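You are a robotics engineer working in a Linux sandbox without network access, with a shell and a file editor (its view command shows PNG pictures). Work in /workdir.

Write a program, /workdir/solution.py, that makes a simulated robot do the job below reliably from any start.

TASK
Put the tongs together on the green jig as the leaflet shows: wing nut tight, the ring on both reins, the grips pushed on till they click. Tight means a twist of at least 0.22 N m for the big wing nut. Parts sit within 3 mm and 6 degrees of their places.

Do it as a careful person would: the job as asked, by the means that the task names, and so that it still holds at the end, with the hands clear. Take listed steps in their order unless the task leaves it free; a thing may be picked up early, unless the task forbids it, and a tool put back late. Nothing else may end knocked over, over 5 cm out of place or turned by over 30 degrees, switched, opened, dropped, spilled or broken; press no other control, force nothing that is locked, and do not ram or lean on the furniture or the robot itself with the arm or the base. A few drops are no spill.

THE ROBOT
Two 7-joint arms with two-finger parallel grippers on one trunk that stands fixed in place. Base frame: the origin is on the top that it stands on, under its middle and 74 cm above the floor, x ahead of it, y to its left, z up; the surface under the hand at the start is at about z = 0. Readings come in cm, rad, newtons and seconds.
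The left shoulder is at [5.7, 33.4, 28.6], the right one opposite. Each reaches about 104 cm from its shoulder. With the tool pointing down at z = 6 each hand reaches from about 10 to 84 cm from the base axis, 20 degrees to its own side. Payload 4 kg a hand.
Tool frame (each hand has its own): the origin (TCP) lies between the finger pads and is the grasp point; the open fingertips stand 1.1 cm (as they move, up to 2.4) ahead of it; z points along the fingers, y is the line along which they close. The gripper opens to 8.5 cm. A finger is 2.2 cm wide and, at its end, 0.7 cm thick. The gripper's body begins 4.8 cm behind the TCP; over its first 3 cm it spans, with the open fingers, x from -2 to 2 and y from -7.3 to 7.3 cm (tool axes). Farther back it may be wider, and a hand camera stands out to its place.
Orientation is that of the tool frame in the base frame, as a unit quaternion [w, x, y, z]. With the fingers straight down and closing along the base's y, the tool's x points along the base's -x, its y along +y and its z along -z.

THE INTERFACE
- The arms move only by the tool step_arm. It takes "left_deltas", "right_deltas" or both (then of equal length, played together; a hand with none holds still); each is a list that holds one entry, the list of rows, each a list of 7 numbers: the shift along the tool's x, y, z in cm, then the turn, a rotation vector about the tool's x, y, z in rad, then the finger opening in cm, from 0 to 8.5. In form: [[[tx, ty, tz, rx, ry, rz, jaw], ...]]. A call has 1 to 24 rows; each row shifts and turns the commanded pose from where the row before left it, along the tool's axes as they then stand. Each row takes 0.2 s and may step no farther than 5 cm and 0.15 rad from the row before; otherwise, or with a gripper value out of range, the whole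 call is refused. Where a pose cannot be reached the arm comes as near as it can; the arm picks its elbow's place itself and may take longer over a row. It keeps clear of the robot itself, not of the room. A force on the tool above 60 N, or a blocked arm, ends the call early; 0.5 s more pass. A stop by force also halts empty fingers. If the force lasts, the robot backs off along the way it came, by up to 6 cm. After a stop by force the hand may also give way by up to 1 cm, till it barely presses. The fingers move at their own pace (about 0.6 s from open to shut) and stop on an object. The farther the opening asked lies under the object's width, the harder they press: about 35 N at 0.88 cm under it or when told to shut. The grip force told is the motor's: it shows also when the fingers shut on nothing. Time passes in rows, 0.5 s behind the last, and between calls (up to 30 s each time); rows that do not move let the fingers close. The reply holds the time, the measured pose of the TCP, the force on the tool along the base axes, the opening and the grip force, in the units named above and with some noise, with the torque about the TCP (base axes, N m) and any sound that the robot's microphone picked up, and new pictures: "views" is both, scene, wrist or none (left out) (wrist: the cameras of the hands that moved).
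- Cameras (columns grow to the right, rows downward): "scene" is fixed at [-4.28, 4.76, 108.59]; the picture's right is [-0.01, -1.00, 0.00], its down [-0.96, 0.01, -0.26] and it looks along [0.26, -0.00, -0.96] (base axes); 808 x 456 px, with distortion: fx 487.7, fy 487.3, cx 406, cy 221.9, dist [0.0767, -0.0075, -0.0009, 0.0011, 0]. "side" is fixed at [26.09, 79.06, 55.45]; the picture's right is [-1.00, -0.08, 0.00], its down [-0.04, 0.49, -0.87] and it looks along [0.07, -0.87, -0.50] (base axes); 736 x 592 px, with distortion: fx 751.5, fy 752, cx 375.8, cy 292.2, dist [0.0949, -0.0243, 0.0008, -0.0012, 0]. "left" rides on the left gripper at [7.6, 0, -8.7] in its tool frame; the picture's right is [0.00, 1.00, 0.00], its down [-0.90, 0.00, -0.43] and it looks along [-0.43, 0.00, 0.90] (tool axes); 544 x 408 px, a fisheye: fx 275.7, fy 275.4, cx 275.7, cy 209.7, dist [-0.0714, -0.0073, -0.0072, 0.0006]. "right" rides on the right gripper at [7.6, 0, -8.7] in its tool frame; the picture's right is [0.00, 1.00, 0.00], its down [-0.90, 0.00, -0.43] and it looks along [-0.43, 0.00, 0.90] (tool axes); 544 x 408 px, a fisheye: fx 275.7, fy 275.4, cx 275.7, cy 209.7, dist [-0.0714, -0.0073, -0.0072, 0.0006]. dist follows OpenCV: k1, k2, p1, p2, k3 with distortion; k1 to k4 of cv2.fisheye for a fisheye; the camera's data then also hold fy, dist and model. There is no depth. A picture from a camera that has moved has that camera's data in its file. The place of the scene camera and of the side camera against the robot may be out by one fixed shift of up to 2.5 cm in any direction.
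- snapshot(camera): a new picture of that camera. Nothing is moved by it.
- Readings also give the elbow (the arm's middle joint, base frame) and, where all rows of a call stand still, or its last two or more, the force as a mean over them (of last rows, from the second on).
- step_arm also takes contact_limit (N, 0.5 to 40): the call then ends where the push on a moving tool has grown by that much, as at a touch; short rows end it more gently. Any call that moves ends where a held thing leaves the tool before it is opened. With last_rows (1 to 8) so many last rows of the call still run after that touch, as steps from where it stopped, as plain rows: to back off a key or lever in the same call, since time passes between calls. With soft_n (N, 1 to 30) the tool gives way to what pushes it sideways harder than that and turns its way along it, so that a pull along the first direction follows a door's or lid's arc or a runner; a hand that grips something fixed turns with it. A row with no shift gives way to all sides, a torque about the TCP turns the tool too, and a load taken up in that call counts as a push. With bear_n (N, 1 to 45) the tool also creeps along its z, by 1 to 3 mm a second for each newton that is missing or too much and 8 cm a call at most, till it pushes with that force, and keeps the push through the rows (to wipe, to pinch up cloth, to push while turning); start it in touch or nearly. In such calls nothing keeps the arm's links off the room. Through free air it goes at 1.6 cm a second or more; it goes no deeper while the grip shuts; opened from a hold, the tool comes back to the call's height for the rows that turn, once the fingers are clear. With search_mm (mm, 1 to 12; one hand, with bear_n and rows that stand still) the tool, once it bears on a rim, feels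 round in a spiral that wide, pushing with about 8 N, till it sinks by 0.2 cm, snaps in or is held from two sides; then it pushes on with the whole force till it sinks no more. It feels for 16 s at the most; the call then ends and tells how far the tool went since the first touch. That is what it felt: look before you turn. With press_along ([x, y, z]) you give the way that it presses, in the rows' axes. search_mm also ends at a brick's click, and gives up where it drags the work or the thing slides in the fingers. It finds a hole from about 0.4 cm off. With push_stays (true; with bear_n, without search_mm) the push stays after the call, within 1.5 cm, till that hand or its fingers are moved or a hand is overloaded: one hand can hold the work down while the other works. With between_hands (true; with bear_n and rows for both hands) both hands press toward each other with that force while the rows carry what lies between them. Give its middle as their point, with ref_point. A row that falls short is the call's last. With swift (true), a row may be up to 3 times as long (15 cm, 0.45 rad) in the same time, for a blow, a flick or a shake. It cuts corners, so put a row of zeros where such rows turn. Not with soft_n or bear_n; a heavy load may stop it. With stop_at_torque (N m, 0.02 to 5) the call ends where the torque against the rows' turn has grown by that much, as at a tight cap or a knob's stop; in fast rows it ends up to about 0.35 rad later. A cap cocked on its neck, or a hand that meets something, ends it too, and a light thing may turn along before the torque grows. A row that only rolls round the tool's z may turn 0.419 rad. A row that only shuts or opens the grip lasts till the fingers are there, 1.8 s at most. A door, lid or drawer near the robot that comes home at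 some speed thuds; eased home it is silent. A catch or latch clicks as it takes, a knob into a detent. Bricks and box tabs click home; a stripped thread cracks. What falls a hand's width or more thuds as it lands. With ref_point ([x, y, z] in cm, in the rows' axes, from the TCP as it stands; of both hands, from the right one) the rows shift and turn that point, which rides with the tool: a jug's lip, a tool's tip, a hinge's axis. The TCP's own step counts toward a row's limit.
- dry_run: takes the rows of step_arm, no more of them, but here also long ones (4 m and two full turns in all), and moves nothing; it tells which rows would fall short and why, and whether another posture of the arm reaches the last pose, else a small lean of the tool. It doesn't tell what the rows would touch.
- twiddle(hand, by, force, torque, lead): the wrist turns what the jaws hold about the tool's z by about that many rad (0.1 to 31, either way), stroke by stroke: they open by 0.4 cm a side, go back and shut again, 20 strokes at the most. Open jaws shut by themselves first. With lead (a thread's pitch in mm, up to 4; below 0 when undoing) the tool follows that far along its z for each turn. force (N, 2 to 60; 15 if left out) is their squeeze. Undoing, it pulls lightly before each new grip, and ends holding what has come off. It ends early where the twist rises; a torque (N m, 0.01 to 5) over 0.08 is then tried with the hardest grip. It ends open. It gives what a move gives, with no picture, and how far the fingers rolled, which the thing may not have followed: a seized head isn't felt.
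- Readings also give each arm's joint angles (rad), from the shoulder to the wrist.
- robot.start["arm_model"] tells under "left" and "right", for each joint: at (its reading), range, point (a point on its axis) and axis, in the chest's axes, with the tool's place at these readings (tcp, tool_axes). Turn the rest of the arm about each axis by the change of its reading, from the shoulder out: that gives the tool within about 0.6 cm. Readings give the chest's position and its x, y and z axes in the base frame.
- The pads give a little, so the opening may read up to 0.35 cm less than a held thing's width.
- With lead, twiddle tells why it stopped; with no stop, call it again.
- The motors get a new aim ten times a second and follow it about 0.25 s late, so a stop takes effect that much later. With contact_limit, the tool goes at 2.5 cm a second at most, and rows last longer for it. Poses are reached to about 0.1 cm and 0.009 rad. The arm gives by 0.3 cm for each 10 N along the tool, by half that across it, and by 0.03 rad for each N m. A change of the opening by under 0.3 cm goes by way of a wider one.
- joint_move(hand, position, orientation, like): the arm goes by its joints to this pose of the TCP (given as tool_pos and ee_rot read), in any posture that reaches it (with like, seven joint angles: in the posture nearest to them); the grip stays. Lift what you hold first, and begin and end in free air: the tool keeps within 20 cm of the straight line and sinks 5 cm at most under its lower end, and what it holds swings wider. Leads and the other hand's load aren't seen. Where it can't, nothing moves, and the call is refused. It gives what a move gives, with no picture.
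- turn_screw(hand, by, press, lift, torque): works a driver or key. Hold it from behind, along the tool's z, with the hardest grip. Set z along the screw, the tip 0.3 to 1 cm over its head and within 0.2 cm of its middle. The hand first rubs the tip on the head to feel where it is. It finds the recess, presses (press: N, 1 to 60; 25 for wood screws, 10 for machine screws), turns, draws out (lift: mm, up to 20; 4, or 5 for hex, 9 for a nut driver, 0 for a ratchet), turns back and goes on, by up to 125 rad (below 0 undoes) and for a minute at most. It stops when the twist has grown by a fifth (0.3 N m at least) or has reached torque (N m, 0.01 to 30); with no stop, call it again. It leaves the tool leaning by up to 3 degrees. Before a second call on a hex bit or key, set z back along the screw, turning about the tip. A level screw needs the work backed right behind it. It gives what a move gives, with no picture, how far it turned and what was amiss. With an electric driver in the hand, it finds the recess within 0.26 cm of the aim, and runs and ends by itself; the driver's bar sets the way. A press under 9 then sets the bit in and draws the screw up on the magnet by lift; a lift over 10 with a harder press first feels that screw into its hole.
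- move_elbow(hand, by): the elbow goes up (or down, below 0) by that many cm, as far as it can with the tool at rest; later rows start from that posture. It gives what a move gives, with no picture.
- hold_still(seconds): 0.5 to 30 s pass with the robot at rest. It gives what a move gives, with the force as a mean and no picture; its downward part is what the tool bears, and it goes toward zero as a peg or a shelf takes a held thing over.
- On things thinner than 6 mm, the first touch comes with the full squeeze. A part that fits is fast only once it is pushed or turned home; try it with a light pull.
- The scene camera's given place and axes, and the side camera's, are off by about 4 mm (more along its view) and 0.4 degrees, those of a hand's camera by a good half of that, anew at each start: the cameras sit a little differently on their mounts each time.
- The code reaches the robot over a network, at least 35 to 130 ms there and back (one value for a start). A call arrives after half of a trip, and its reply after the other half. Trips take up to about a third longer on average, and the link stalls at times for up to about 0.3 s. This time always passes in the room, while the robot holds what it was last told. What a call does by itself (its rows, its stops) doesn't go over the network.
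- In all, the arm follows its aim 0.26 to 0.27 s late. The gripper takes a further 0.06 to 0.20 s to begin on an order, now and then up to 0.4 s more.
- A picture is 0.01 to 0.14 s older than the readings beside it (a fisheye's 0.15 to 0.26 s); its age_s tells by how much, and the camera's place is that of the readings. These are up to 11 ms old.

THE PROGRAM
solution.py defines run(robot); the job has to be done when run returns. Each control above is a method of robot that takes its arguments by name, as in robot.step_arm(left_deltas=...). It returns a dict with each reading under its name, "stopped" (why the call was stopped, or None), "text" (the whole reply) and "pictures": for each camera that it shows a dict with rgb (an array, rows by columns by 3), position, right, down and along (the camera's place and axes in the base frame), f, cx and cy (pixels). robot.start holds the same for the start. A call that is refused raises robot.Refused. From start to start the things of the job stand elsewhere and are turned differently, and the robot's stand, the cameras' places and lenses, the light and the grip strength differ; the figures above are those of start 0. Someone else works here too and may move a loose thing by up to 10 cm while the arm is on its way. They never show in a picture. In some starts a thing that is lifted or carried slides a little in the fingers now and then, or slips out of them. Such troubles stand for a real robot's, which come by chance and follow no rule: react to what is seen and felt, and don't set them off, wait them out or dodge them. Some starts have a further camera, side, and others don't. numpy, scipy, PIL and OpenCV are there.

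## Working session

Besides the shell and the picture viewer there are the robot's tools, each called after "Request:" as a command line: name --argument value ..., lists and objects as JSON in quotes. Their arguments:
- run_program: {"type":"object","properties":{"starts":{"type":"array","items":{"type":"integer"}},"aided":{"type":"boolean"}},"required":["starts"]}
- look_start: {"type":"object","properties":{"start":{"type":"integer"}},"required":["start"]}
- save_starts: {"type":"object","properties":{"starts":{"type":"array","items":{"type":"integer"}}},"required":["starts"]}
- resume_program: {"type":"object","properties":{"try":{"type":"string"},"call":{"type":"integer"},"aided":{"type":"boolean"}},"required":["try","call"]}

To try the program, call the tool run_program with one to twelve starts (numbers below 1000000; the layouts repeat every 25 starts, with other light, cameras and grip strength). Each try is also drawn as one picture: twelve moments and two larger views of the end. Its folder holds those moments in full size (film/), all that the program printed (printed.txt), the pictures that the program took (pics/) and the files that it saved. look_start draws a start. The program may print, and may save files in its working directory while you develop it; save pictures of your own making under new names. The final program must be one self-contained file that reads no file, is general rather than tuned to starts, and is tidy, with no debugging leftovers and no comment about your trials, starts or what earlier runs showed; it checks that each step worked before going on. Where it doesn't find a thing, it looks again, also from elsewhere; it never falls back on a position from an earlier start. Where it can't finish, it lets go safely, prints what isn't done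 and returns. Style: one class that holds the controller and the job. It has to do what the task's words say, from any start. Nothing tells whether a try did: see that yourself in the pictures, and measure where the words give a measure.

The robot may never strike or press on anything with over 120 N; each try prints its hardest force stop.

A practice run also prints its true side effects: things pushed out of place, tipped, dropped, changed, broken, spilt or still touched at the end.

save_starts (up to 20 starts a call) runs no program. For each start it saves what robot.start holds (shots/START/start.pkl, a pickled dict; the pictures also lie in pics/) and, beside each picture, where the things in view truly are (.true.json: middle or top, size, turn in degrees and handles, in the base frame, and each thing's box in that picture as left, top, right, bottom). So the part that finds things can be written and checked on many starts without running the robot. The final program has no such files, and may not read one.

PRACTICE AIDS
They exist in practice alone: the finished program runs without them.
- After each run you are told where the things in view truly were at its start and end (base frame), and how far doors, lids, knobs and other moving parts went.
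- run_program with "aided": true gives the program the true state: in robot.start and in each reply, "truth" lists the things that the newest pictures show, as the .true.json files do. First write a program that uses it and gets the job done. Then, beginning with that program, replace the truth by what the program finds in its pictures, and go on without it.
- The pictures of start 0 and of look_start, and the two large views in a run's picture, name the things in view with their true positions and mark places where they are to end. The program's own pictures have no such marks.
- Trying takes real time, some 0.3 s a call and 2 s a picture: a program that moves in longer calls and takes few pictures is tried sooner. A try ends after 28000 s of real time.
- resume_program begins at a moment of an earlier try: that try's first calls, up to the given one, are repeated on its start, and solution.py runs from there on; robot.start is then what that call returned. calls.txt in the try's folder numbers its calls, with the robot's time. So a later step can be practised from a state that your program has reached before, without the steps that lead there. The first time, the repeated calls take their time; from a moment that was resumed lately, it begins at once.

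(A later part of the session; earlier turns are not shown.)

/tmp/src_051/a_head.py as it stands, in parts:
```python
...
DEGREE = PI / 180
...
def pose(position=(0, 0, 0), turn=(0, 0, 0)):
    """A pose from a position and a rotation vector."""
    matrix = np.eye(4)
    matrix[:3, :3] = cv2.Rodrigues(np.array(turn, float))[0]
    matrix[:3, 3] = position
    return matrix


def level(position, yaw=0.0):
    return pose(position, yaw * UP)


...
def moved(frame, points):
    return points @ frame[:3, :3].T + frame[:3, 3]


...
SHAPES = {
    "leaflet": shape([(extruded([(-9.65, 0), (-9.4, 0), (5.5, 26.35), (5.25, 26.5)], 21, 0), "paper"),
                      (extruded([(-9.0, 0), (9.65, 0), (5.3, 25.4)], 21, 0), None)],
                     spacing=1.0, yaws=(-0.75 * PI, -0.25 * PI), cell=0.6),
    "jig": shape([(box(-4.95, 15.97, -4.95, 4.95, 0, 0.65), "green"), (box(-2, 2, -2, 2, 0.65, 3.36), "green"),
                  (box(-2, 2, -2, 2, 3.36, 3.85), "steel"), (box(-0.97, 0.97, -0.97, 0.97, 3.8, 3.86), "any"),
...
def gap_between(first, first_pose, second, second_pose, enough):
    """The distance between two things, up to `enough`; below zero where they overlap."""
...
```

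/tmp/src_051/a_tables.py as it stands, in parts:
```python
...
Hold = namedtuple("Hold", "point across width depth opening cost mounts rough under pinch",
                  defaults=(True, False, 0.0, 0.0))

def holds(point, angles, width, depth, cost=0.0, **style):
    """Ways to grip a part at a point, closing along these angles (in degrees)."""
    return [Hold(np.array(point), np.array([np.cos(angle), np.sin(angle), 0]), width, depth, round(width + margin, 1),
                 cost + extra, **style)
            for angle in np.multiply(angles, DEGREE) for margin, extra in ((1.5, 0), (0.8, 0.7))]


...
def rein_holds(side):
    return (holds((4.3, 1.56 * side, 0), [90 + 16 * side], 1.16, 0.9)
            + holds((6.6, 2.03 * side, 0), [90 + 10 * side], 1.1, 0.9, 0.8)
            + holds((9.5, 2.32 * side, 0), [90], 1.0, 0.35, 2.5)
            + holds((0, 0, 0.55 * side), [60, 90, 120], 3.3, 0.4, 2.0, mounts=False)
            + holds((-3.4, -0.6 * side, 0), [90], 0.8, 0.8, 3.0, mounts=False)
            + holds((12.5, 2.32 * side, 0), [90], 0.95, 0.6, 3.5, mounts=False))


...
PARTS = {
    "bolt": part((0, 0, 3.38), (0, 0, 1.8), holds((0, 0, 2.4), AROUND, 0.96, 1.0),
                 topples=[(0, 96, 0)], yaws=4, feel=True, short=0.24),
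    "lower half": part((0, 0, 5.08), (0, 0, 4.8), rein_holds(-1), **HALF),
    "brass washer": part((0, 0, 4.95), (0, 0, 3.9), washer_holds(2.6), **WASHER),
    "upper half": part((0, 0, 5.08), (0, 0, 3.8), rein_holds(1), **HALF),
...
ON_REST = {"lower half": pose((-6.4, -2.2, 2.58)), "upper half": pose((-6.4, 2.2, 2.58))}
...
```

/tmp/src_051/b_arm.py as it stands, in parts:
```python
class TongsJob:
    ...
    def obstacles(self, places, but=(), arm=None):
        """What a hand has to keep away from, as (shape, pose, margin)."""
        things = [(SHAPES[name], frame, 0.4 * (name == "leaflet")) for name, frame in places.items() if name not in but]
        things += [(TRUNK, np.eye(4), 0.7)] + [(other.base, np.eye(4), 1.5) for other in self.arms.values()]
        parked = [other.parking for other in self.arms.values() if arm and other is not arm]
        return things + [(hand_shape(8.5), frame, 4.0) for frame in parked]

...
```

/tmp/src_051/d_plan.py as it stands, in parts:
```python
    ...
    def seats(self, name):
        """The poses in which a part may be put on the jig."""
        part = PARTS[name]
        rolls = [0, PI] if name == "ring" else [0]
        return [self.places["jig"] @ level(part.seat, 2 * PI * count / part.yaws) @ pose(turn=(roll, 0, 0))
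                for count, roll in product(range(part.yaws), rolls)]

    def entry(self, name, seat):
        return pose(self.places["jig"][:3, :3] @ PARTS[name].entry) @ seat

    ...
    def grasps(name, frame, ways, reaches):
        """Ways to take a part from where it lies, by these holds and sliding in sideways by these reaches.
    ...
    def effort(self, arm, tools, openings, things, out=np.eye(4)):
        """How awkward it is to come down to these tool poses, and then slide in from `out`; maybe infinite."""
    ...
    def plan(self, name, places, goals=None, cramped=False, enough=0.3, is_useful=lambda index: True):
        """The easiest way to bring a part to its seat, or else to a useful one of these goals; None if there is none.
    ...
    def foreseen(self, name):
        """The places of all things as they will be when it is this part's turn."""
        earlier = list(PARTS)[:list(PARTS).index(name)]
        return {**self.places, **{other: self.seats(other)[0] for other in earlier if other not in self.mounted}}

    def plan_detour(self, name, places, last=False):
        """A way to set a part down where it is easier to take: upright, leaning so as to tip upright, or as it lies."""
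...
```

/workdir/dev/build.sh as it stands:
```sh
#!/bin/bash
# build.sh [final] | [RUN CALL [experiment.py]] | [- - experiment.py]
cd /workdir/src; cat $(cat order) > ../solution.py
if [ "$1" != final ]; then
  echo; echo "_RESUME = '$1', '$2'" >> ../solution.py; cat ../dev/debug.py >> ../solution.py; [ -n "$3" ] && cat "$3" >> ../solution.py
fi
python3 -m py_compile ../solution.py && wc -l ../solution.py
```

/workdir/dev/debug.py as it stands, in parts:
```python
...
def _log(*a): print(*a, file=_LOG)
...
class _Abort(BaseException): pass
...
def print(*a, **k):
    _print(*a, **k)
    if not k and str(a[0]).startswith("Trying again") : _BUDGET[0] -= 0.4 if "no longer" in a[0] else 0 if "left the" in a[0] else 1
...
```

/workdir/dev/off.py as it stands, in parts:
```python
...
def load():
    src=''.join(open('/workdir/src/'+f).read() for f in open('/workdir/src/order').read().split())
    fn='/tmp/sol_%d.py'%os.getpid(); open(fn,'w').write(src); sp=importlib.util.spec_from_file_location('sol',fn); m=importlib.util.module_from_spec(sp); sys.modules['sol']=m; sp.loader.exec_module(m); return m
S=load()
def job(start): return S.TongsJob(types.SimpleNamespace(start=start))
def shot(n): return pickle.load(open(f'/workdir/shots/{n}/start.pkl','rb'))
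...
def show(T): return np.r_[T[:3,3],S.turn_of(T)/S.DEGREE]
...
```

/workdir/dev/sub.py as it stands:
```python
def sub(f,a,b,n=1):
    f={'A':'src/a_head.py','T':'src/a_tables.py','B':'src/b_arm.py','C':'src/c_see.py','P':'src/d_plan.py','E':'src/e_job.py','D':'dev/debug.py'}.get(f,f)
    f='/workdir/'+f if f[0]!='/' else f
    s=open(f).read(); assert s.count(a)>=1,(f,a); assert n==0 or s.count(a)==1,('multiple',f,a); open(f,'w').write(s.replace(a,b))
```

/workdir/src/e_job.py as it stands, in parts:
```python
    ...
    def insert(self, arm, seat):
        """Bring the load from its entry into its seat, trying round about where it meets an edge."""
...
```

```bash
cd /workdir; for s in 100 102 103 104; do echo == $s; grep -B4 "SETBACK.*no longer" runs/051_start$s/log.txt | cut -c1-220; done; echo; grep -n "SETBACK\|PICK wing\|HOLD.*wing" runs/051_start82/log.txt | cut -c1-220; for d in runs/051_*; do echo $d $(grep -o "Tz [0-9.]*" $d/log.txt | sort -k2 -n | tail -1) $(grep END $d/log.txt); done
```

```text
== 100
   #289 r step2  [41.50 13.19 5.61|-0.1 -0.1 148.3] e [ 0.03 -0.05 -0.04] F [-0.1  0.7  0. ] Tz -0.03 w 3.76 g0  
  fit v62 first grip [41.45 13.15 1.10|0.0 0.0 -31.7] d [-0.00 0.00 0.00|0.0 0.0 0.0] q0.00 seen0.85 T[44.94 -4.71  1.1 ] y-22 t90 T[45.09 18.29  1.1 ] y-81 t90
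  fit v62 first grip [41.28 13.26 1.10|0.0 0.0 -31.7] d [-0.00 -0.00 0.00|0.0 0.0 0.0] q0.00 seen0.85 T[44.94 -4.71  1.1 ] y-22 t90 T[45.09 18.29  1.1 ] y-81 t90
  fit v62 first grip [41.62 13.05 1.10|0.0 0.0 -31.7] d [-0.00 0.00 0.00|0.0 0.0 -0.0] q0.00 seen0.85 T[44.94 -4.71  1.1 ] y-22 t90 T[45.09 18.29  1.1 ] y-81 t90
SETBACK RuntimeError('the first grip is no longer where it was')
== 102
   #250 r step2  [38.27 5.53 5.68|-0.1 0.1 -166.3] e [-0.05 -0.05  0.03] F [0.2 0.3 0.1] Tz 0.0 w 3.68 g0  
  fit v52 first grip [38.46 5.51 1.10|0.0 0.0 18.2] d [0.22 -0.12 0.00|0.0 0.0 4.5] q0.07 seen0.86 T[ 42.38 -17.36   1.1 ] y30 t90 T[44.08  4.94  1.1 ] y259 t90
  fit v52 first grip [37.99 5.30 1.10|0.0 0.0 19.3] d [-0.09 -0.21 0.00|0.0 0.0 5.7] q0.07 seen0.86 T[ 42.38 -17.36   1.1 ] y30 t90 T[44.08  4.94  1.1 ] y259 t90
  fit v52 first grip [38.51 5.50 1.10|0.0 0.0 18.5] d [0.06 -0.14 0.00|0.0 0.0 4.9] q0.08 seen0.86 T[ 42.38 -17.36   1.1 ] y30 t90 T[44.08  4.94  1.1 ] y259 t90
SETBACK RuntimeError('the first grip is no longer where it was')
== 103
   #269 l step2  [33.68 -6.25 5.60|-0.1 0.2 -179.5] e [ 0.02 -0.02 -0.05] F [ 0.1 -0.3  0.2] Tz 0.03 w 3.76 g0  
  fit v57 first grip [35.32 -7.62 1.10|0.0 0.0 -24.6] d [0.44 -1.37 0.00|0.0 0.0 -25.2] q0.08 seen0.88 T[46.94 -5.83  1.1 ] y-28 t90 T[28.64 -7.45  1.1 ] y16 t90
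  fit v57 first grip [35.20 -7.64 1.10|0.0 0.0 -24.4] d [0.52 -1.38 0.00|0.0 0.0 -25.0] q0.09 seen0.88 T[46.94 -5.83  1.1 ] y-28 t90 T[28.64 -7.45  1.1 ] y16 t90
  fit v57 first grip [35.28 -7.62 1.10|0.0 0.0 -24.7] d [0.20 -1.37 0.00|0.0 0.0 -25.3] q0.08 seen0.88 T[46.94 -5.83  1.1 ] y-28 t90 T[28.64 -7.45  1.1 ] y16 t90
SETBACK RuntimeError('the first grip is no longer where it was')
== 104
   #158 r step2  [31.93 5.54 5.67|0.3 0.0 -44.9] e [-0.04  0.    0.02] F [ 0.1 -0.3  0.4] Tz 0.02 w 3.23 g0  
  fit v46 wing nut [31.95 5.62 0.00|0.0 0.0 134.9] d [0.02 -0.05 0.00|0.0 -0.0 -0.0] q0.00 seen0.84 T[26.61  1.35  1.1 ] y-43 t0
  fit v46 wing nut [32.07 5.44 0.00|0.0 0.0 134.9] d [0.00 0.00 0.00|0.0 0.0 -0.0] q0.00 seen0.84 T[26.61  1.35  1.1 ] y-43 t0
  fit v46 wing nut [31.79 5.74 0.00|0.0 0.0 134.9] d [0.01 -0.02 0.00|0.0 -0.0 -0.0] q0.01 seen0.84 T[26.61  1.35  1.1 ] y-43 t0
SETBACK RuntimeError('the wing nut is no longer where it was')

58: PICK wing nut right cost 3.5 open 6.1 out [ 0. -0.]  grasp [0.00 -0.34 2.89|0.0 -15.0 90.0] goal [43.99 -0.45 0.00|0.0 0.0 -134.9]
71:  HOLD v17 wing nut [0.45 0.00 2.85|165.0 0.0 -90.0] SAME q [ 0.63  0.58  0.58  0.08  0.08  0.56  0.56  0.04  0.04  0.57  0.57 -0.32  0.07  0.56  0.56  0.03  0.03] T (array([ 0.1 , -0.02,  1.8 ]), 1)
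74:SETBACK RuntimeError('the wing nut has left the fingers')
96: PICK wing nut right cost 7.8 open 6.1 out [0. 0.]  grasp [0.00 2.06 1.11|0.0 89.0 90.0] goal [43.96 17.55 0.43|28.6 0.0 -134.9]
107:SETBACK RuntimeError('the fingers do not hold the wing nut as planned')
129: PICK wing nut right cost 8.6 open 6.1 out [-0. -0.]  grasp [0.00 2.20 1.61|0.0 -74.0 -90.0] goal [43.97 11.55 0.43|28.6 0.0 -134.9]
141:SETBACK RuntimeError('the fingers do not hold the wing nut as planned')
165: PICK wing nut right cost 3.8 open 6.1 out [-0.  0.]  grasp [0.00 1.59 1.39|-180.0 73.0 -90.0] goal [43.99 -0.45 0.90|92.0 0.0 70.7]
178:  HOLD v27 wing nut [-1.83 0.00 1.14|-73.0 0.0 -90.0] SAME q [0.62 0.59 0.6  0.59 0.58 0.57 0.58 0.56 0.56 0.55 0.59 0.59] T (array([-0.96, -0.04,  1.53]), 98)
184:  HOLD v28 wing nut [-1.83 0.00 1.14|-73.0 0.0 -90.0] SAME q [0.6  0.56 0.56 0.56 0.53 0.52 0.51 0.5  0.5  0.5  0.53 0.53] T (array([-0.91,  0.03,  1.46]), 98)
393: PICK wing nut right cost 9.9 open 6.1 out [0. 0.]  grasp [-0.00 1.31 2.56|0.0 -32.0 -90.0] goal [43.98 5.55 0.00|0.0 0.0 -44.9]
407:  HOLD v58 wing nut [0.23 0.00 2.84|-148.0 0.0 90.0] SAME q [0.63 0.62 0.62 0.62 0.6  0.62 0.61 0.61 0.63 0.62 0.6  0.6  0.61] T (array([-0.39, -0.02,  1.98]), 98)
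412:  HOLD v59 wing nut [0.26 0.01 2.89|-148.0 0.0 90.0] CHANGED [0.01 -0.00 -0.06|-0.0 0.0 0.0] q [ 0.45  0.49  0.49  0.01  0.01  0.44  0.43 -0.2  -0.18  0.43  0.43 -0.21 -0.24  0.39  0.13 -0.18 -0.18] T (array([-0.41, 
436: PICK wing nut right cost 1.4 open 3.2 out [0. 0.]  grasp [-0.00 0.00 2.54|-0.0 -0.0 -0.0] goal [-0.00 0.00 7.20|0.0 0.0 0.0]
449:  HOLD v63 wing nut [-0.00 0.02 2.59|179.9 -0.7 -180.0] CHANGED [-0.01 0.02 -0.06|-0.1 0.7 -0.0] q [0.66 0.66 0.66 0.25 0.66 0.66 0.13 0.66 0.66 0.17 0.63 0.66 0.19] T (array([-0.05,  0.  ,  1.41]), 1)
455:  HOLD v64 wing nut [0.02 -0.00 2.53|180.0 -1.4 179.6] CHANGED [-0.02 -0.02 0.06|0.1 0.8 0.4] q [0.56 0.55 0.55 0.23 0.56 0.56 0.24 0.54 0.54 0.12 0.48 0.27 0.06] T (array([-0.09, -0.02,  1.45]), 1)
runs/051_start100 Tz 0.46 END t 1045 real 1678 cpu 171
runs/051_start101 Tz 0.53 END t 948 real 1633 cpu 151
runs/051_start102 Tz 0.54 END t 888 real 1526 cpu 133
runs/051_start103 Tz 0.55 END t 972 real 1657 cpu 147
runs/051_start104 Tz 0.47 END t 1031 real 1801 cpu 200
runs/051_start80 Tz 0.56 END t 840 real 1488 cpu 140
runs/051_start82 Tz 0.52 END t 1250 real 2067 cpu 305
runs/051_start83 Tz 0.51 END t 836 real 1478 cpu 139
runs/051_start85 Tz 0.55 END t 870 real 1511 cpu 126
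runs/051_start87 Tz 0.52 END t 954 real 1641 cpu 185
runs/051_start88 Tz 0.52 END t 1113 real 1980 cpu 271
runs/051_start89 Tz 0.55 END t 943 real 1580 cpu 150
```

View /workdir/runs/051_start82/film.png

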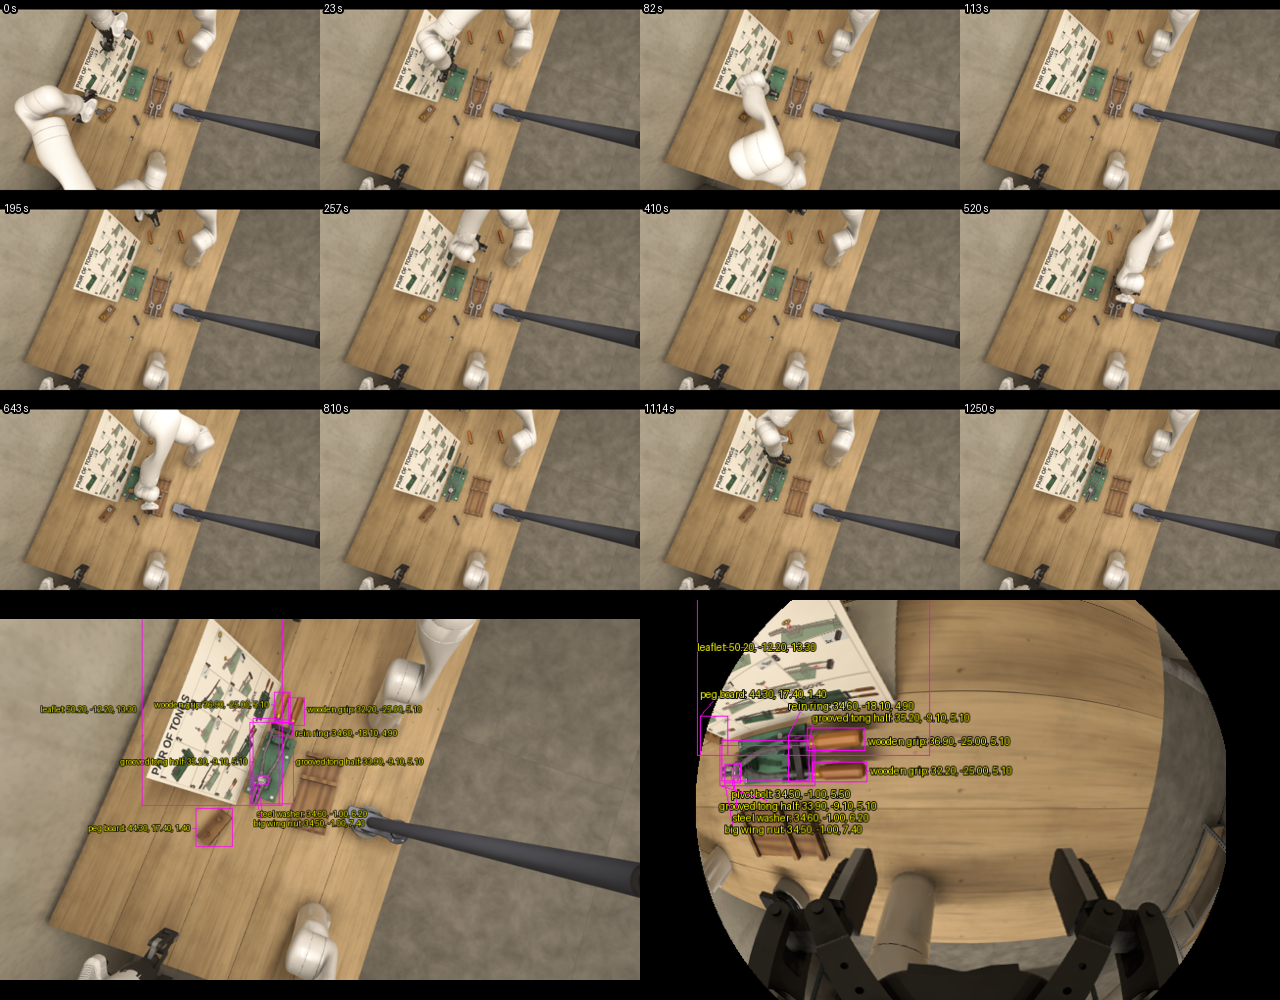

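```bash
cd /workdir; cat > /tmp/a.py <<'EOF'
import sys; sys.path.insert(0,'/workdir/dev')
from off import *
L=pickle.load(open('/workdir/dev/layouts.pkl','rb'))
yaw=lambda T: np.degrees(np.arctan2(T[1,0],T[0,0]))
for name in ('jig','leaflet','rest','peg board','bolt','wing nut','ring','first grip','second grip'):
    print(name); print('  x',np.round([L[n][name][0,3] for n in range(15)])); print('  y',np.round([L[n][name][1,3] for n in range(15)])); print('  a',np.round([yaw(L[n][name]) for n in range(15)]))
names=('jig','leaflet','rest','peg board','bolt','wing nut','ring','first grip','second grip')
G={}
for n in range(15):
    for i,a in enumerate(names):
        for b in names[i+1:]:
            G.setdefault((a,b),[]).append(S.gap_between(S.SHAPES[a],L[n][a],S.SHAPES[b],L[n][b],12))
for k,v in G.items():
    if min(v)<9: print(k,np.round(np.sort(v)[:5],1))
EOF
python3 /tmp/a.py; grep -h "SETBACK" runs/04[0-5]*/log.txt runs/051*/log.txt | sed 's/.*RuntimeError//' | sort | uniq -c | sort -rn | cut -c1-150; grep -ho "heard=.*" runs/04[3-5]*/log.txt runs/051*/log.txt | cut -c1-80 | sed 's/[0-9.]\+/N/g' | sort | uniq -c | sort -rn | head
```

```text
jig
  x [39. 40. 34. 35. 34. 40. 34. 34. 35. 35. 39. 39. 40. 34. 39.]
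  y [ 4. -1.  4.  9. -1. 14.  4. -1.  4.  4.  9. 14.  4. -1. -1.]
  a [-90. -90. -90. -90. -90. -90. -90. -90. -90. -90. -90. -90. -90. -90. -90.]
leaflet
  x [61. 67. 62. 56. 62. 64. 62. 50. 63. 61. 68. 62. 59. 63. 63.]
  y [ -9. -13.  -1.  -2.  -8.  16.  -8. -12.   1.  -1.   6.  -7.   6. -11.  -8.]
  a [ -88.  -93.  -98.  -90. -105.  -99.  -92.  -90.  -98.  -88.  -97.  -83. -104.  -79.  -87.]
rest
  x [25. 21. 20. 18. 22. 24. 23. 18. 17. 16. 27. 26. 20. 19. 22.]
  y [ -4.  -7.   7.  -2. -11.   0. -10.  -3.   8.   4.   3.  12.  -6.  -6.  -1.]
  a [ -90.  -72. -109.  -68.  -81.  -67.  -94.  -84.  -89.  -81.  -96.  -80.  -69.  -95.  -81.]
peg board
  x [36. 36. 34. 26. 33. 40. 24. 44. 32. 39. 41. 42. 36. 32. 45.]
  y [26. 28. 30. 24. 19. 44. 19. 17. 23. 30. 25. 29. 33. 14. 12.]
  a [-124. -112. -116.  -56. -120.  -76.  -85. -109.  -63.  -58. -117.  -51.  -92.  -94.  -68.]
bolt
  x [22. 40. 37. 44. 26. 18. 42. 24. 41. 45. 53. 13. 22. 33. 48.]
  y [19. 17. 21. -7. 32. 38. 27. 26. -1.  7. 31. 14. 24. 38. 28.]
  a [  43.  108.   15. -135. -155. -172.   -7.  164.   75.    1.  120.   87.  159.  157.  151.]
wing nut
  x [13. 36. 35. 36. 34. 36. 43. 25. 35. 44. 21. 22. 22. 29. 39.]
  y [  2. -21. -22. -16. -27. -39.  -0. -34. -54. -12. -22. -14. -33. -39. -30.]
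  a [ 168.   66.  -93.   53. -148.  164.  -17.   82. -171.   45. -109.  129.   44.  -81.  112.]
ring
  x [45. 49. 38. 31. 17. 35. 39. 26. 22. 29. 32. 22. 16. 41. 40.]
  y [-10.   9.  14.  35.  13.  27.  32.  15.  26.  17.  24.  37.  21.   8. -21.]
  a [   1. -179. -170.  -91.  109.  -53.  -70.   47.   80.  -33.  161.  -89.   29.   12.  -16.]
first grip
  x [35. 27. 17. 29. 20. 34. 26. 17. 28. 24. 33. 32. 31. 19. 24.]
  y [-41. -48. -38. -38. -46. -26. -36. -45. -36. -37. -23. -33. -44. -35. -35.]
  a [-112.  -78.  -60. -118. -115.  -98.  -60.  -55. -104. -120. -102. -118.  -91. -127.  -68.]
second grip
  x [53. 40. 40. 28. 37. 43. 48. 36. 38. 38. 45. 40. 45. 45. 37.]
  y [-37. -38. -34. -26. -46. -23. -32. -38. -36. -29. -29. -33. -43. -47. -50.]
  a [-122. -103.  -76.  -88.  -96.  -95.  -93.  -58. -100.  -82. -122. -109. -124.  -69. -108.]
('jig', 'leaflet') [0.3 1.3 4.9 6.3 6.8]
('jig', 'rest') [-0.   0.2  0.8  0.9  2.1]
('jig', 'peg board') [1.3 3.1 4.3 4.4 4.4]
('jig', 'bolt') [ 0.2  2.1  4.2  8.8 11.1]
('jig', 'wing nut') [1.4 1.7 2.8 5.4 6.7]
('jig', 'ring') [0.2 0.9 1.2 1.6 4. ]
('leaflet', 'peg board') [ 2.3  2.7  7.4 11.  12. ]
('leaflet', 'bolt') [ 1.6  5.3  5.4 10.5 12. ]
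('leaflet', 'wing nut') [ 4.1  5.8  7.2  9.6 12. ]
('leaflet', 'ring') [ 5.4  7.3  8.1 10.  12. ]
('leaflet', 'second grip') [ 2.4  2.6  3.9 10.4 12. ]
('rest', 'peg board') [3.6 5.1 6.  8.3 8.4]
('rest', 'bolt') [ 4.   5.3  6.3 12.  12. ]
('rest', 'wing nut') [3.4 4.6 5.2 5.9 7.5]
('rest', 'ring') [3.8 4.4 4.4 4.6 6.5]
('rest', 'first grip') [ 7.6  8.7  8.7  9.7 12. ]
('rest', 'second grip') [ 7.8 12.  12.  12.  12. ]
('peg board', 'bolt') [3.7 4.4 5.2 8.3 8.6]
('peg board', 'ring') [2.  3.8 4.  4.1 6. ]
('bolt', 'ring') [2.7 3.2 3.8 5.5 6.8]
('wing nut', 'ring') [ 2.7 12.  12.  12.  12. ]
('wing nut', 'first grip') [5.8 6.9 7.4 8.8 9.8]
('wing nut', 'second grip') [ 5.   5.4  5.5  9.8 10.5]
('first grip', 'second grip') [2.8 4.7 6.4 7.4 7.8]
     16 ('the fingers do not hold the brass washer as planned')
      8 ('the lower half has left the fingers (laid down)')
      7 ('the brass washer has left the fingers (laid down)')
      6 ('the ring has left the fingers')
      5 ('the ring does not get to its place')
      4 ('there is no way to take the lower half')
      4 ('there is no way to take the brass washer')
      4 ('the steel washer has left the fingers')
      4 ('the second grip has left the fingers')
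      3 ('the wing nut is no longer where it was')
      3 ('the first grip is no longer where it was')
      3 ('the first grip has left the fingers')
      2 ('the upper half has left the fingers (laid down)')
      2 ('the upper half cannot be made out')
      2 ('the ring cannot be made out')
      2 ('the right hand has no free way')
      2 ('the fingers do not hold the wing nut as planned')
      2 ('the fingers do not hold the ring as planned')
      2 ('the bolt has left the fingers')
      1 ('there is no way to take the upper half')
      1 ('there is no way to take the ring')
      1 ('the wing nut has left the fingers')
      1 ('the upper half has left the fingers')
      1 ('the steel washer has left the fingers (laid down)')
      1 ('the ring is no longer where it was')
      1 ('the ring does not sit in its place')
      1 ('the right hand did not get where it was sent (stopped in row 2 (right hand): the held thing left the tool; the commanded pose is now the mea
      1 ('the right hand did not get where it was sent (stopped in row 2 (right hand): the force on the tool passed its limit at 60 N (the readings ar
      1 ('the brass washer is no longer where it was')
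      1 ('the brass washer cannot be made out')
     72 heard=snap
```

```bash
cd /workdir; cat > dev/synth.py <<'EOF'
import sys; sys.path.insert(0,'/workdir/dev')
from off import *
from multiprocessing import Pool
cv2.setNumThreads(1)
D=S.DEGREE
def layout(n):
    r=np.random.default_rng(n); u=r.uniform
    while True:
        jx,jy=r.choice([34.5,39.5]),r.choice([-6,-1,-1,4,4,9,14,19])
        P={'jig':S.level((jx,jy,0),-90*D)}
        spec={'leaflet':lambda:((jx+u(15,29),jy+u(-21,3),0),u(-106,-76),0.3,2),
          'rest':lambda:((jx-u(12,20),jy+u(-15,5),0),u(-112,-66),0.0,3),
          'peg board':lambda:((u(22,47),jy+u(11,30),0),u(-126,-50),1,2.3),
          'first grip':lambda:((u(16,37),jy+u(-48,-31),1.1),u(-128,-53),5,4),
          'second grip':lambda:((u(27,54),jy+u(-49,-32),1.1),u(-128,-53),5,2.4),
          'bolt':lambda:((u(12,54),jy+u(-17,40),0),u(-180,180),0.2,1.6),
          'wing nut':lambda:((u(12,46),jy+u(-58,0),0),u(-180,180),1,2.7),
          'ring':lambda:((u(15,50),jy+u(-22,29),.97),u(-180,180),0.2,2)}
        j=job(shot(0))
        for name,f in spec.items():
            for _ in range(60):
                p,a,gj,go=f(); T=S.level(p,a*D); th=S.SHAPES[name]
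                if abs(p[1])>55: continue
                if all(S.gap_between(th,T,S.SHAPES[k],Q,9)>(gj if k=='jig' else go) for k,Q in P.items()) and S.gap_between(th,T,S.TRUNK,np.eye(4),9)>3.5 and all(S.gap_between(th,T,a.base,np.eye(4),9)>4 for a in j.arms.values()):
                    j.places=P
                    if name!='leaflet' or all(S.gap_between(th,T,S.SHAPES[k],j.seats(k)[0],9)>2 for k in S.PARTS): break
            else: break
            P[name]=T
            if name=='rest':
                for k,v in S.ON_REST.items(): P[k]=T@v
            if name=='peg board':
                P['brass washer']=T@S.pose((-3,0,2.2)); P['steel washer']=T@S.pose((3,0,2.2))
        else: return P
def one(n):
    j=job(shot(n%15)); j.places=layout(n); out=[]; t=time.time()
    for a in j.arms.values(): a.aim=a.parking
    for name in ("wing nut", "ring", "first grip", "second grip"):
        if j.plan(name,j.foreseen(name),enough=20) is None:
            p=j.plan_detour(name,j.places); out.append('ASIDE:'+name+('' if p else ' FAIL'))
            if p: j.places[name]=p.goal
    for name in S.PARTS:
        p=j.plan(name,j.places)
        if not p:
            q=j.plan_detour(name,j.places); out.append('DETOUR'+('' if q else ' FAIL'))
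            if q: j.places[name]=q.goal; p=j.plan(name,j.places)
        out.append('%s:%s%.1f'%(name.split()[0][:3],p.arm.side[0],p.cost) if p else name+' FAIL'); j.places[name]=p.goal if p else j.seats(name)[0]; j.mounted.add(name)
    print(n,j.places['jig'][:2,3],' '.join(out),'%.0fs'%(time.time()-t),flush=True)
if __name__=='__main__':
    ns=range(int(sys.argv[1]),int(sys.argv[2])) if len(sys.argv)==3 else list(map(int,sys.argv[2].split(',')))
    with Pool(2) as p: p.map(one,ns,1)
EOF
OMP_NUM_THREADS=1 OPENBLAS_NUM_THREADS=1 python3 dev/synth.py 0 100 > /tmp/synth.txt 2>&1; grep -c . /tmp/synth.txt; grep "FAIL\|DETOUR\|Error" /tmp/synth.txt
```

```text
Still running in the background as job /tmp/bash_jobs.1000/f316ea11db48 (pid 11414).
```

```bash
cd /workdir; grep -c . /tmp/synth.txt; grep "FAIL\|DETOUR\|Error" /tmp/synth.txt
```

```text
104
6 [34.5  4. ] bol:r1.0 DETOUR low:l2.3 bra:l1.6 upp:r2.3 ste:r1.4 win:l1.2 rin:l1.5 fir:r1.1 sec:r2.7 14s
9 [34.5 14. ] ASIDE:wing nut bol:l0.9 DETOUR low:r1.8 bra:l1.3 upp:r2.2 ste:l1.2 win:r2.1 rin:r1.5 fir:r1.7 sec:r1.5 25s
```

```bash
cd /workdir; grep -v "^[0-9]" /tmp/synth.txt; python3 - <<'EOF'
import re
for l in open('/tmp/synth.txt'):
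    c=[float(x) for x in re.findall(r':[lr]([0-9.]+)',l)]
    if c and max(c)>6: print(l.strip())
EOF
```

```text
/tmp/sol_11417.py:1079: RuntimeWarning: invalid value encountered in arccos
  efforts[key] += 3 * np.arccos(min(-tools[0][2, 2], 1))
/tmp/sol_11417.py:1079: RuntimeWarning: invalid value encountered in arccos
  efforts[key] += 3 * np.arccos(min(-tools[0][2, 2], 1))
0 [39.5  9. ] ASIDE:ring bol:l0.9 low:r1.3 bra:l1.1 upp:r2.3 ste:l1.0 win:r2.5 rin:r6.5 fir:r1.7 sec:l2.8 20s
12 [39.5 -1. ] ASIDE:wing nut bol:l1.6 low:r1.4 bra:r3.2 upp:r2.2 ste:r1.2 win:r2.6 rin:r1.5 fir:r8.4 sec:r1.2 18s
40 [39.5  9. ] bol:l0.8 low:r1.2 bra:l2.9 upp:r2.2 ste:l2.7 win:l1.5 rin:l1.7 fir:r6.7 sec:r1.1 20s
56 [34.5  9. ] ASIDE:wing nut bol:r0.8 low:r4.8 bra:l1.6 upp:r2.2 ste:l1.6 win:r2.0 rin:r1.5 fir:r9.0 sec:l2.3 32s
70 [39.5  4. ] bol:r0.8 low:r1.1 bra:l3.4 upp:r2.1 ste:r1.8 win:r1.8 rin:r1.5 fir:r10.4 sec:r3.3 24s
```

```bash
cd /workdir; export PYTHONPATH=dev:$PYTHONPATH; grep -n "arccos(min" src/*.py; python3 - <<'EOF'
from sub import sub
s=open('/workdir/src/d_plan.py').read()
if "np.arccos(min(-tools[0][2, 2], 1))" in s:
    sub('P',"np.arccos(min(-tools[0][2, 2], 1))","np.arccos(np.clip(-tools[0][2, 2], -1, 1))")
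EOF
cat > /tmp/a.py <<'EOF'
import sys; sys.path.insert(0,'/workdir/dev')
from synth import *
ims=[]
for n in (6,9):
    j=job(shot(n%15)); j.places=layout(n)
    for a in j.arms.values(): a.aim=a.parking
    j.places['bolt']=j.seats('bolt')[0]; j.mounted.add('bolt')
    name='lower half'; F=j.places[name]; seat=j.seats(name)[0]
    print(n,'rest',show(j.places['rest']),'leaflet',show(j.places['leaflet']))
    for k,T in j.places.items():
        if k!=name and S.gap_between(S.SHAPES[name],F,S.SHAPES[k],T,3)<3: print('  near',k,S.gap_between(S.SHAPES[name],F,S.SHAPES[k],T,3))
    ways=[h for h in S.PARTS[name].holds if h.mounts]
    for side,arm in j.arms.items():
        things=j.obstacles(j.places,(name,),arm); ok=[0,0,0]; tot=0
        for l in j.grasps(name,F,ways,(0,)):
            a=j.effort(arm,[F@l.grasp],(l.opening,l.width),things)<np.inf
            b=j.effort(arm,[seat@l.grasp,j.entry(name,seat)@l.grasp],(round(l.width+.7,1),l.width),things)<np.inf
            ok[0]+=a; ok[1]+=b; ok[2]+=a and b; tot+=1
        print('  ',side,tot,'pick/deliver/both',ok)
    q=j.plan_detour(name,j.places); print('  detour',q.arm.side,q.cost,show(q.load.grasp@S.FLIP),show(q.goal))
    im=np.full((600,700,3),255,np.uint8)
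    for k,(th,T,m) in enumerate(j.obstacles(j.places)):
        for p in S.moved(T,th.points): cv2.circle(im,(int(350-p[1]*6),int(520-p[0]*6)),1,(0,0,0) if p[2]<8 else (200,160,160),-1)
    ims.append(im)
cv2.imwrite('/tmp/a.png',np.hstack(ims))
EOF
python3 /tmp/a.py
```

```text
src/d_plan.py:91:                efforts[key] += 3 * np.arccos(min(-tools[0][2, 2], 1))
6 rest [ 14.6    1.66   0.     0.     0.   -80.98] leaflet [ 54.31  -8.14   0.    -0.    -0.   -94.77]
  near rest -0.011836000000000624
  near upper half 1.0999999999999988
   right 108 pick/deliver/both [0, np.int64(74), 0]
   left 108 pick/deliver/both [0, np.int64(84), 0]
  detour left 6.514238725456934 [ -3.21   0.6    1.7   23.49  -0.   178.46] [34. 39.  1.  0.  0.  0.]
9 rest [ 15.15  -0.47   0.    -0.    -0.   -91.89] leaflet [ 53.52   7.48   0.     0.     0.   -82.67]
  near rest -0.011836000000000624
  near upper half 1.0999999999999988
   right 108 pick/deliver/both [np.int64(2), np.int64(78), 0]
   left 108 pick/deliver/both [np.int64(0), np.int64(90), np.int64(0)]
  detour right 6.797188734562613 [ -3.4   0.6   1.6   0.    0.  180. ] [ 40. -27.   1.  -0.  -0. -90.]
```

View /tmp/a.png

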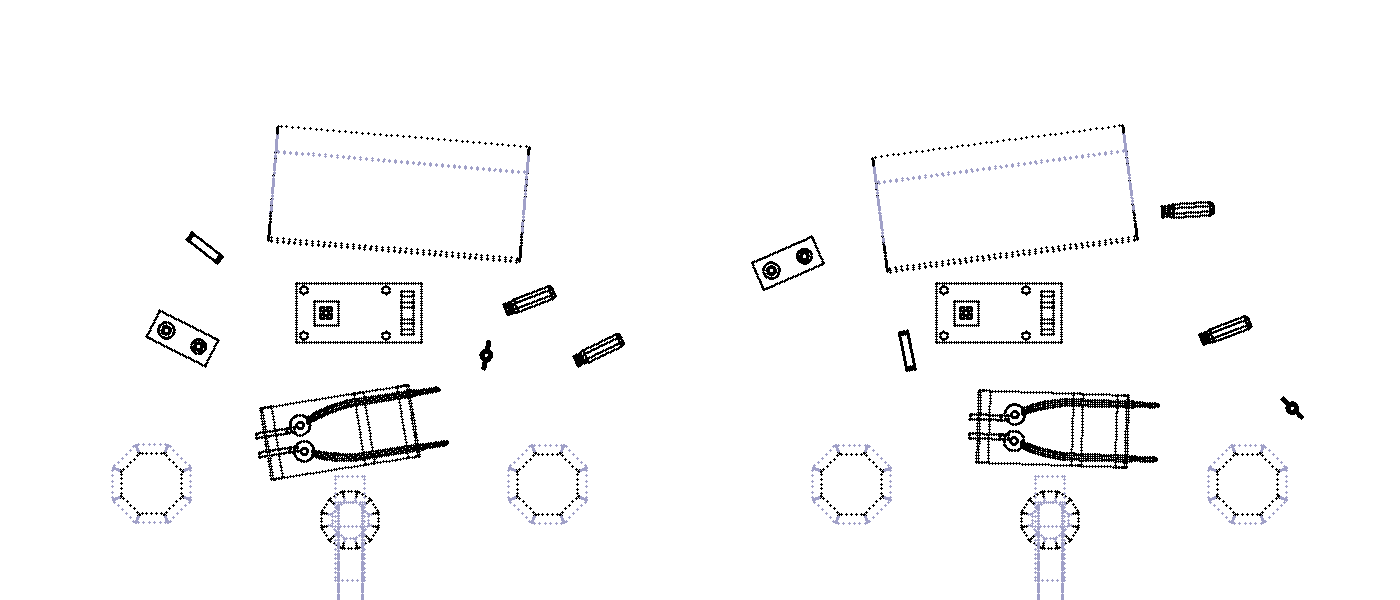

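```bash
cd /workdir; export PYTHONPATH=dev:$PYTHONPATH; python3 - <<'EOF'
from sub import sub
f='T' if 'def holds(' in open('src/a_tables.py').read() else 'A'
sub(f,'''def holds(point, angles, width, depth, cost=0.0, **style):
    """Ways to grip a part at a point, closing along these angles (in degrees)."""
    return [Hold(np.array(point), np.array([np.cos(angle), np.sin(angle), 0]), width, depth, round(width + margin, 1),
                 cost + extra, **style)
''','''def holds(point, angles, width, depth, cost=0.0, slope=0, **style):
    """Ways to grip a part at a point, closing along lines with these headings and this slope (in degrees)."""
    line = np.array([np.cos(slope * DEGREE), 0, np.sin(slope * DEGREE)])
    return [Hold(np.array(point), moved(level((0, 0, 0), angle), line), width, depth, round(width + margin, 1),
                 cost + extra, **style)
''')
sub(f,'''    return (holds((4.3, 1.56 * side, 0), [90 + 16 * side], 1.16, 0.9)
            + holds((6.6, 2.03 * side, 0), [90 + 10 * side], 1.1, 0.9, 0.8)
''','''    return ([hold for slope, cost in ((0, 0), (14, 4), (-14, 4))
             for hold in holds((4.3, 1.56 * side, 0), [90 + 16 * side], 1.16, 0.9, cost, slope)
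             + holds((6.6, 2.03 * side, 0), [90 + 10 * side], 1.1, 0.9, cost + 0.8, slope)]
''')
EOF
OMP_NUM_THREADS=1 python3 dev/synth.py x 6,9,56 x
cat > /tmp/a.py <<'EOF'
import sys; sys.path.insert(0,'/workdir/dev')
from synth import *
for x in (14.5,15.5,16.5,18):
    out=[]
    for y in (-6,-4,-2,0,2,4):
      for a in (-105,-90,-72):
        j=job(shot(0)); j.places={'jig':S.level((34.5,4,0),-90*D),'leaflet':S.level((58,0,0),-90*D)}
        for m in j.arms.values(): m.aim=m.parking
        T=j.places['rest']=S.level((x,y,0),a*D)
        for k,v in S.ON_REST.items(): j.places[k]=T@v
        j.places['bolt']=j.seats('bolt')[0]
        p=j.plan('lower half',j.places); out.append('%4.1f'%p.cost if p else '  --')
    print(x,' '.join(out),flush=True)
EOF
python3 /tmp/a.py; grep STEP runs/045_start52/log.txt
```

```text
6 [34.5  4. ] bol:r1.0 low:r10.4 bra:l1.6 upp:r2.3 ste:r1.4 win:l1.2 rin:l1.5 fir:r1.1 sec:r2.7 13s
9 [34.5 14. ] ASIDE:wing nut bol:l0.9 low:r10.9 bra:l1.3 upp:r2.2 ste:l1.2 win:r2.1 rin:r1.5 fir:r1.7 sec:r1.5 27s
56 [34.5  9. ] ASIDE:wing nut bol:r0.8 low:r4.8 bra:l1.6 upp:r2.2 ste:l1.6 win:r2.0 rin:r1.5 fir:r9.0 sec:l2.3 25s
14.5  6.1  4.9  2.7  9.0  6.0  2.5  9.0   --  6.1  2.9 11.8  7.4  1.2  3.5   --  1.2  1.2  4.5
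15.5  6.1  4.8  2.5  6.5  6.0  2.3  4.5  8.9  6.0  2.2  9.1  5.9  1.1  3.0 10.4  1.1  1.2  3.9
16.5  4.5  4.8  2.4  4.5  6.0  2.2  2.9  6.3  6.0  1.1  4.5  5.8  1.1  2.0  6.5  1.1  1.2  3.1
18  1.6  4.5  2.4  2.8  4.5  2.2  2.4  4.5  4.6  1.1  2.9  5.8  1.1  1.1  4.6  1.1  1.2  3.0
STEP survey call 0 t 0 real 0 cpu 0
STEP keep_at_hand wing nut call 28 t 114 real 193 cpu 33
STEP keep_at_hand ring call 28 t 114 real 193 cpu 33
STEP keep_at_hand first grip call 28 t 114 real 193 cpu 33
STEP keep_at_hand second grip call 28 t 114 real 193 cpu 33
STEP mount bolt call 28 t 114 real 193 cpu 33
STEP mount lower half call 47 t 185 real 277 cpu 44
STEP mount lower half call 64 t 244 real 341 cpu 58
STEP mount brass washer call 87 t 340 real 513 cpu 97
STEP mount brass washer call 104 t 392 real 580 cpu 104
STEP mount brass washer call 117 t 429 real 641 cpu 115
STEP mount brass washer call 130 t 472 real 698 cpu 126
STEP mount brass washer call 143 t 515 real 754 cpu 137
```

```bash
cd /workdir; cat > dev/exp_lean.py <<'EOF'
for _n in ("lower half","upper half"): PARTS[_n].holds=[h for h in PARTS[_n].holds if abs(h.across[2])>0.1 or not h.mounts]
_B2=TongsJob
class TongsJob(_B2):
    def keep_at_hand(self,name): pass
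    def mount(self,name):
        super().mount(name)
        if name=="upper half": _log("DONE"); raise _Abort()
EOF
dev/build.sh - - /workdir/dev/exp_lean.py
```

```text
1528 ../solution.py
```

Request:
run_program --starts '[107,109,105,108]' --aided true

```text
start 107: the program ran to its end; ended at 389 s after 117 calls; force stops 0; side effects: none; picture: runs/052_start107/film.png
truly, at the start (base frame, cm): pivot bolt middle [24.5, 26.3, 2.2], turned 164.0 degrees; grooved tong half middle [15.5, -5.3, 2.6], turned -131.0 degrees; brass washer middle [45.3, 20.2, 2.3], turned -109.0 degrees; grooved tong half middle [21.0, -4.8, 2.6], turned 111.0 degrees; steel washer middle [43.3, 14.5, 2.3], turned -109.0 degrees; rein ring middle [25.6, 15.3, 1.0], turned 47.0 degrees; big wing nut middle [25.1, -34.5, 1.1], turned 82.0 degrees; wooden grip middle [17.2, -45.1, 1.1], turned -55.0 degrees; wooden grip middle [35.8, -37.9, 1.1], turned -58.0 degrees; leaflet middle [50.2, -12.2, 13.3], turned -90.0 degrees; peg board middle [44.3, 17.4, 1.4], turned -109.0 degrees; tong rest middle [18.1, -3.4, 1.1], turned -84.0 degrees
truly, at the end (base frame, cm): pivot bolt middle [34.5, -1.1, 5.5], turned 180.0 degrees; grooved tong half middle [33.9, -9.2, 5.1], turned -88.0 degrees; brass washer middle [34.5, -1.0, 5.0], turned -47.0 degrees; grooved tong half middle [35.1, -9.2, 5.1], turned 90.0 degrees; steel washer middle [43.3, 14.5, 2.3], turned -109.0 degrees; rein ring middle [25.6, 15.3, 1.0], turned 47.0 degrees; big wing nut middle [25.1, -34.5, 1.1], turned 82.0 degrees; wooden grip middle [17.2, -45.1, 1.1], turned -55.0 degrees; wooden grip middle [35.8, -37.9, 1.1], turned -58.0 degrees; leaflet middle [50.2, -12.2, 13.3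], turned -90.0 degrees; tong rest middle [18.1, -3.4, 1.1], turned -84.0 degrees; peg board middle [44.3, 17.4, 1.4], turned -109.0 degrees
ABORTED

start 109: the program ran to its end; ended at 381 s after 114 calls; force stops 0; side effects: none; picture: runs/052_start109/film.png
truly, at the start (base frame, cm): pivot bolt middle [44.7, 6.8, 2.2], turned 1.0 degrees; grooved tong half middle [12.9, 1.7, 2.6], turned -128.0 degrees; brass washer middle [37.4, 33.1, 2.3], turned -58.0 degrees; grooved tong half middle [18.4, 2.5, 2.6], turned 114.0 degrees; steel washer middle [40.6, 27.9, 2.3], turned -58.0 degrees; rein ring middle [28.7, 17.4, 1.0], turned -33.0 degrees; big wing nut middle [44.2, -11.9, 1.1], turned 45.0 degrees; wooden grip middle [24.3, -36.6, 1.1], turned -120.0 degrees; wooden grip middle [38.2, -29.2, 1.1], turned -82.0 degrees; leaflet middle [60.9, -1.3, 13.3], turned -88.0 degrees; peg board middle [39.0, 30.5, 1.4], turned -58.0 degrees; tong rest middle [15.4, 3.7, 1.1], turned -81.0 degrees
truly, at the end (base frame, cm): pivot bolt middle [34.5, 4.0, 5.5], turned 0.0 degrees; grooved tong half middle [33.9, -4.0, 5.1], turned -86.0 degrees; brass washer middle [34.5, 4.0, 5.0], turned -56.0 degrees; grooved tong half middle [35.1, -4.1, 5.1], turned 90.0 degrees; steel washer middle [40.6, 27.9, 2.3], turned -58.0 degrees; rein ring middle [28.7, 17.4, 1.0], turned -33.0 degrees; big wing nut middle [44.2, -11.9, 1.1], turned 45.0 degrees; wooden grip middle [24.3, -36.6, 1.1], turned -120.0 degrees; wooden grip middle [38.2, -29.2, 1.1], turned -82.0 degrees; leaflet middle [60.9, -1.3, 13.3], turned -88.0 degrees; tong rest middle [15.4, 3.7, 1.1], turned -81.0 degrees; peg board middle [39.0, 30.5, 1.4], turned -58.0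 degrees
ABORTED

start 105: the program ran to its end; ended at 376 s after 110 calls; force stops 0; side effects: none; picture: runs/052_start105/film.png
truly, at the start (base frame, cm): pivot bolt middle [18.5, 37.5, 2.2], turned -172.0 degrees; grooved tong half middle [22.0, -2.2, 2.6], turned -114.0 degrees; brass washer middle [39.7, 46.4, 2.3], turned -76.0 degrees; grooved tong half middle [27.1, -0.1, 2.6], turned 128.0 degrees; steel washer middle [41.2, 40.6, 2.3], turned -76.0 degrees; rein ring middle [35.0, 27.4, 1.0], turned -53.0 degrees; big wing nut middle [36.3, -39.2, 1.1], turned 164.0 degrees; wooden grip middle [34.2, -26.2, 1.1], turned -98.0 degrees; wooden grip middle [43.3, -22.9, 1.1], turned -95.0 degrees; peg board middle [40.4, 43.5, 1.4], turned -76.0 degrees; tong rest middle [23.9, 0.4, 1.1], turned -67.0 degrees; leaflet middle [64.0, 16.2, 13.3], turned -99.0 degrees
truly, at the end (base frame, cm): pivot bolt middle [39.5, 14.1, 5.5], turned 180.0 degrees; grooved tong half middle [38.9, 6.0, 5.1], turned -93.0 degrees; brass washer middle [39.5, 14.0, 5.0], turned -73.0 degrees; grooved tong half middle [40.1, 5.9, 5.1], turned 82.0 degrees; steel washer middle [41.2, 40.6, 2.3], turned -76.0 degrees; rein ring middle [35.0, 27.4, 1.0], turned -53.0 degrees; big wing nut middle [36.3, -39.2, 1.1], turned 164.0 degrees; wooden grip middle [34.2, -26.2, 1.1], turned -98.0 degrees; wooden grip middle [43.3, -22.9, 1.1], turned -95.0 degrees; leaflet middle [64.0, 16.2, 13.3], turned -99.0 degrees; tong rest middle [23.9, 0.4, 1.1], turned -67.0 degrees; peg board middle [40.4, 43.5, 1.4], turned -76.0 degrees
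ABORTED

start 108: the program ran to its end; ended at 379 s after 111 calls; force stops 0; side effects: none; picture: runs/052_start108/film.png
truly, at the start (base frame, cm): pivot bolt middle [40.8, -0.7, 2.2], turned 75.0 degrees; grooved tong half middle [14.1, 6.2, 2.6], turned -136.0 degrees; brass washer middle [30.3, 25.8, 2.3], turned -63.0 degrees; grooved tong half middle [19.7, 6.4, 2.6], turned 107.0 degrees; steel washer middle [33.1, 20.5, 2.3], turned -63.0 degrees; rein ring middle [21.6, 26.4, 1.0], turned 80.0 degrees; big wing nut middle [35.1, -53.5, 1.1], turned -171.0 degrees; wooden grip middle [27.6, -35.7, 1.1], turned -104.0 degrees; wooden grip middle [38.0, -36.1, 1.1], turned -100.0 degrees; leaflet middle [63.0, 1.4, 13.3], turned -98.0 degrees; peg board middle [31.7, 23.1, 1.4], turned -63.0 degrees
truly, at the end (base frame, cm): pivot bolt middle [34.6, 4.0, 5.5], turned 90.0 degrees; grooved tong half middle [33.9, -4.2, 5.1], turned -87.0 degrees; brass washer middle [34.6, 4.1, 5.0], turned -63.0 degrees; grooved tong half middle [35.1, -4.1, 5.1], turned 92.0 degrees; steel washer middle [33.1, 20.5, 2.3], turned -63.0 degrees; rein ring middle [21.6, 26.4, 1.0], turned 80.0 degrees; big wing nut middle [35.1, -53.5, 1.1], turned -171.0 degrees; wooden grip middle [27.6, -35.7, 1.1], turned -104.0 degrees; wooden grip middle [38.0, -36.1, 1.1], turned -100.0 degrees; tong rest middle [16.9, 8.0, 1.1], turned -89.0 degrees; leaflet middle [63.0, 1.4, 13.3], turned -98.0 degrees; peg board middle [31.7, 23.1, 1.4], turned -63.0 degrees
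ABORTED
```

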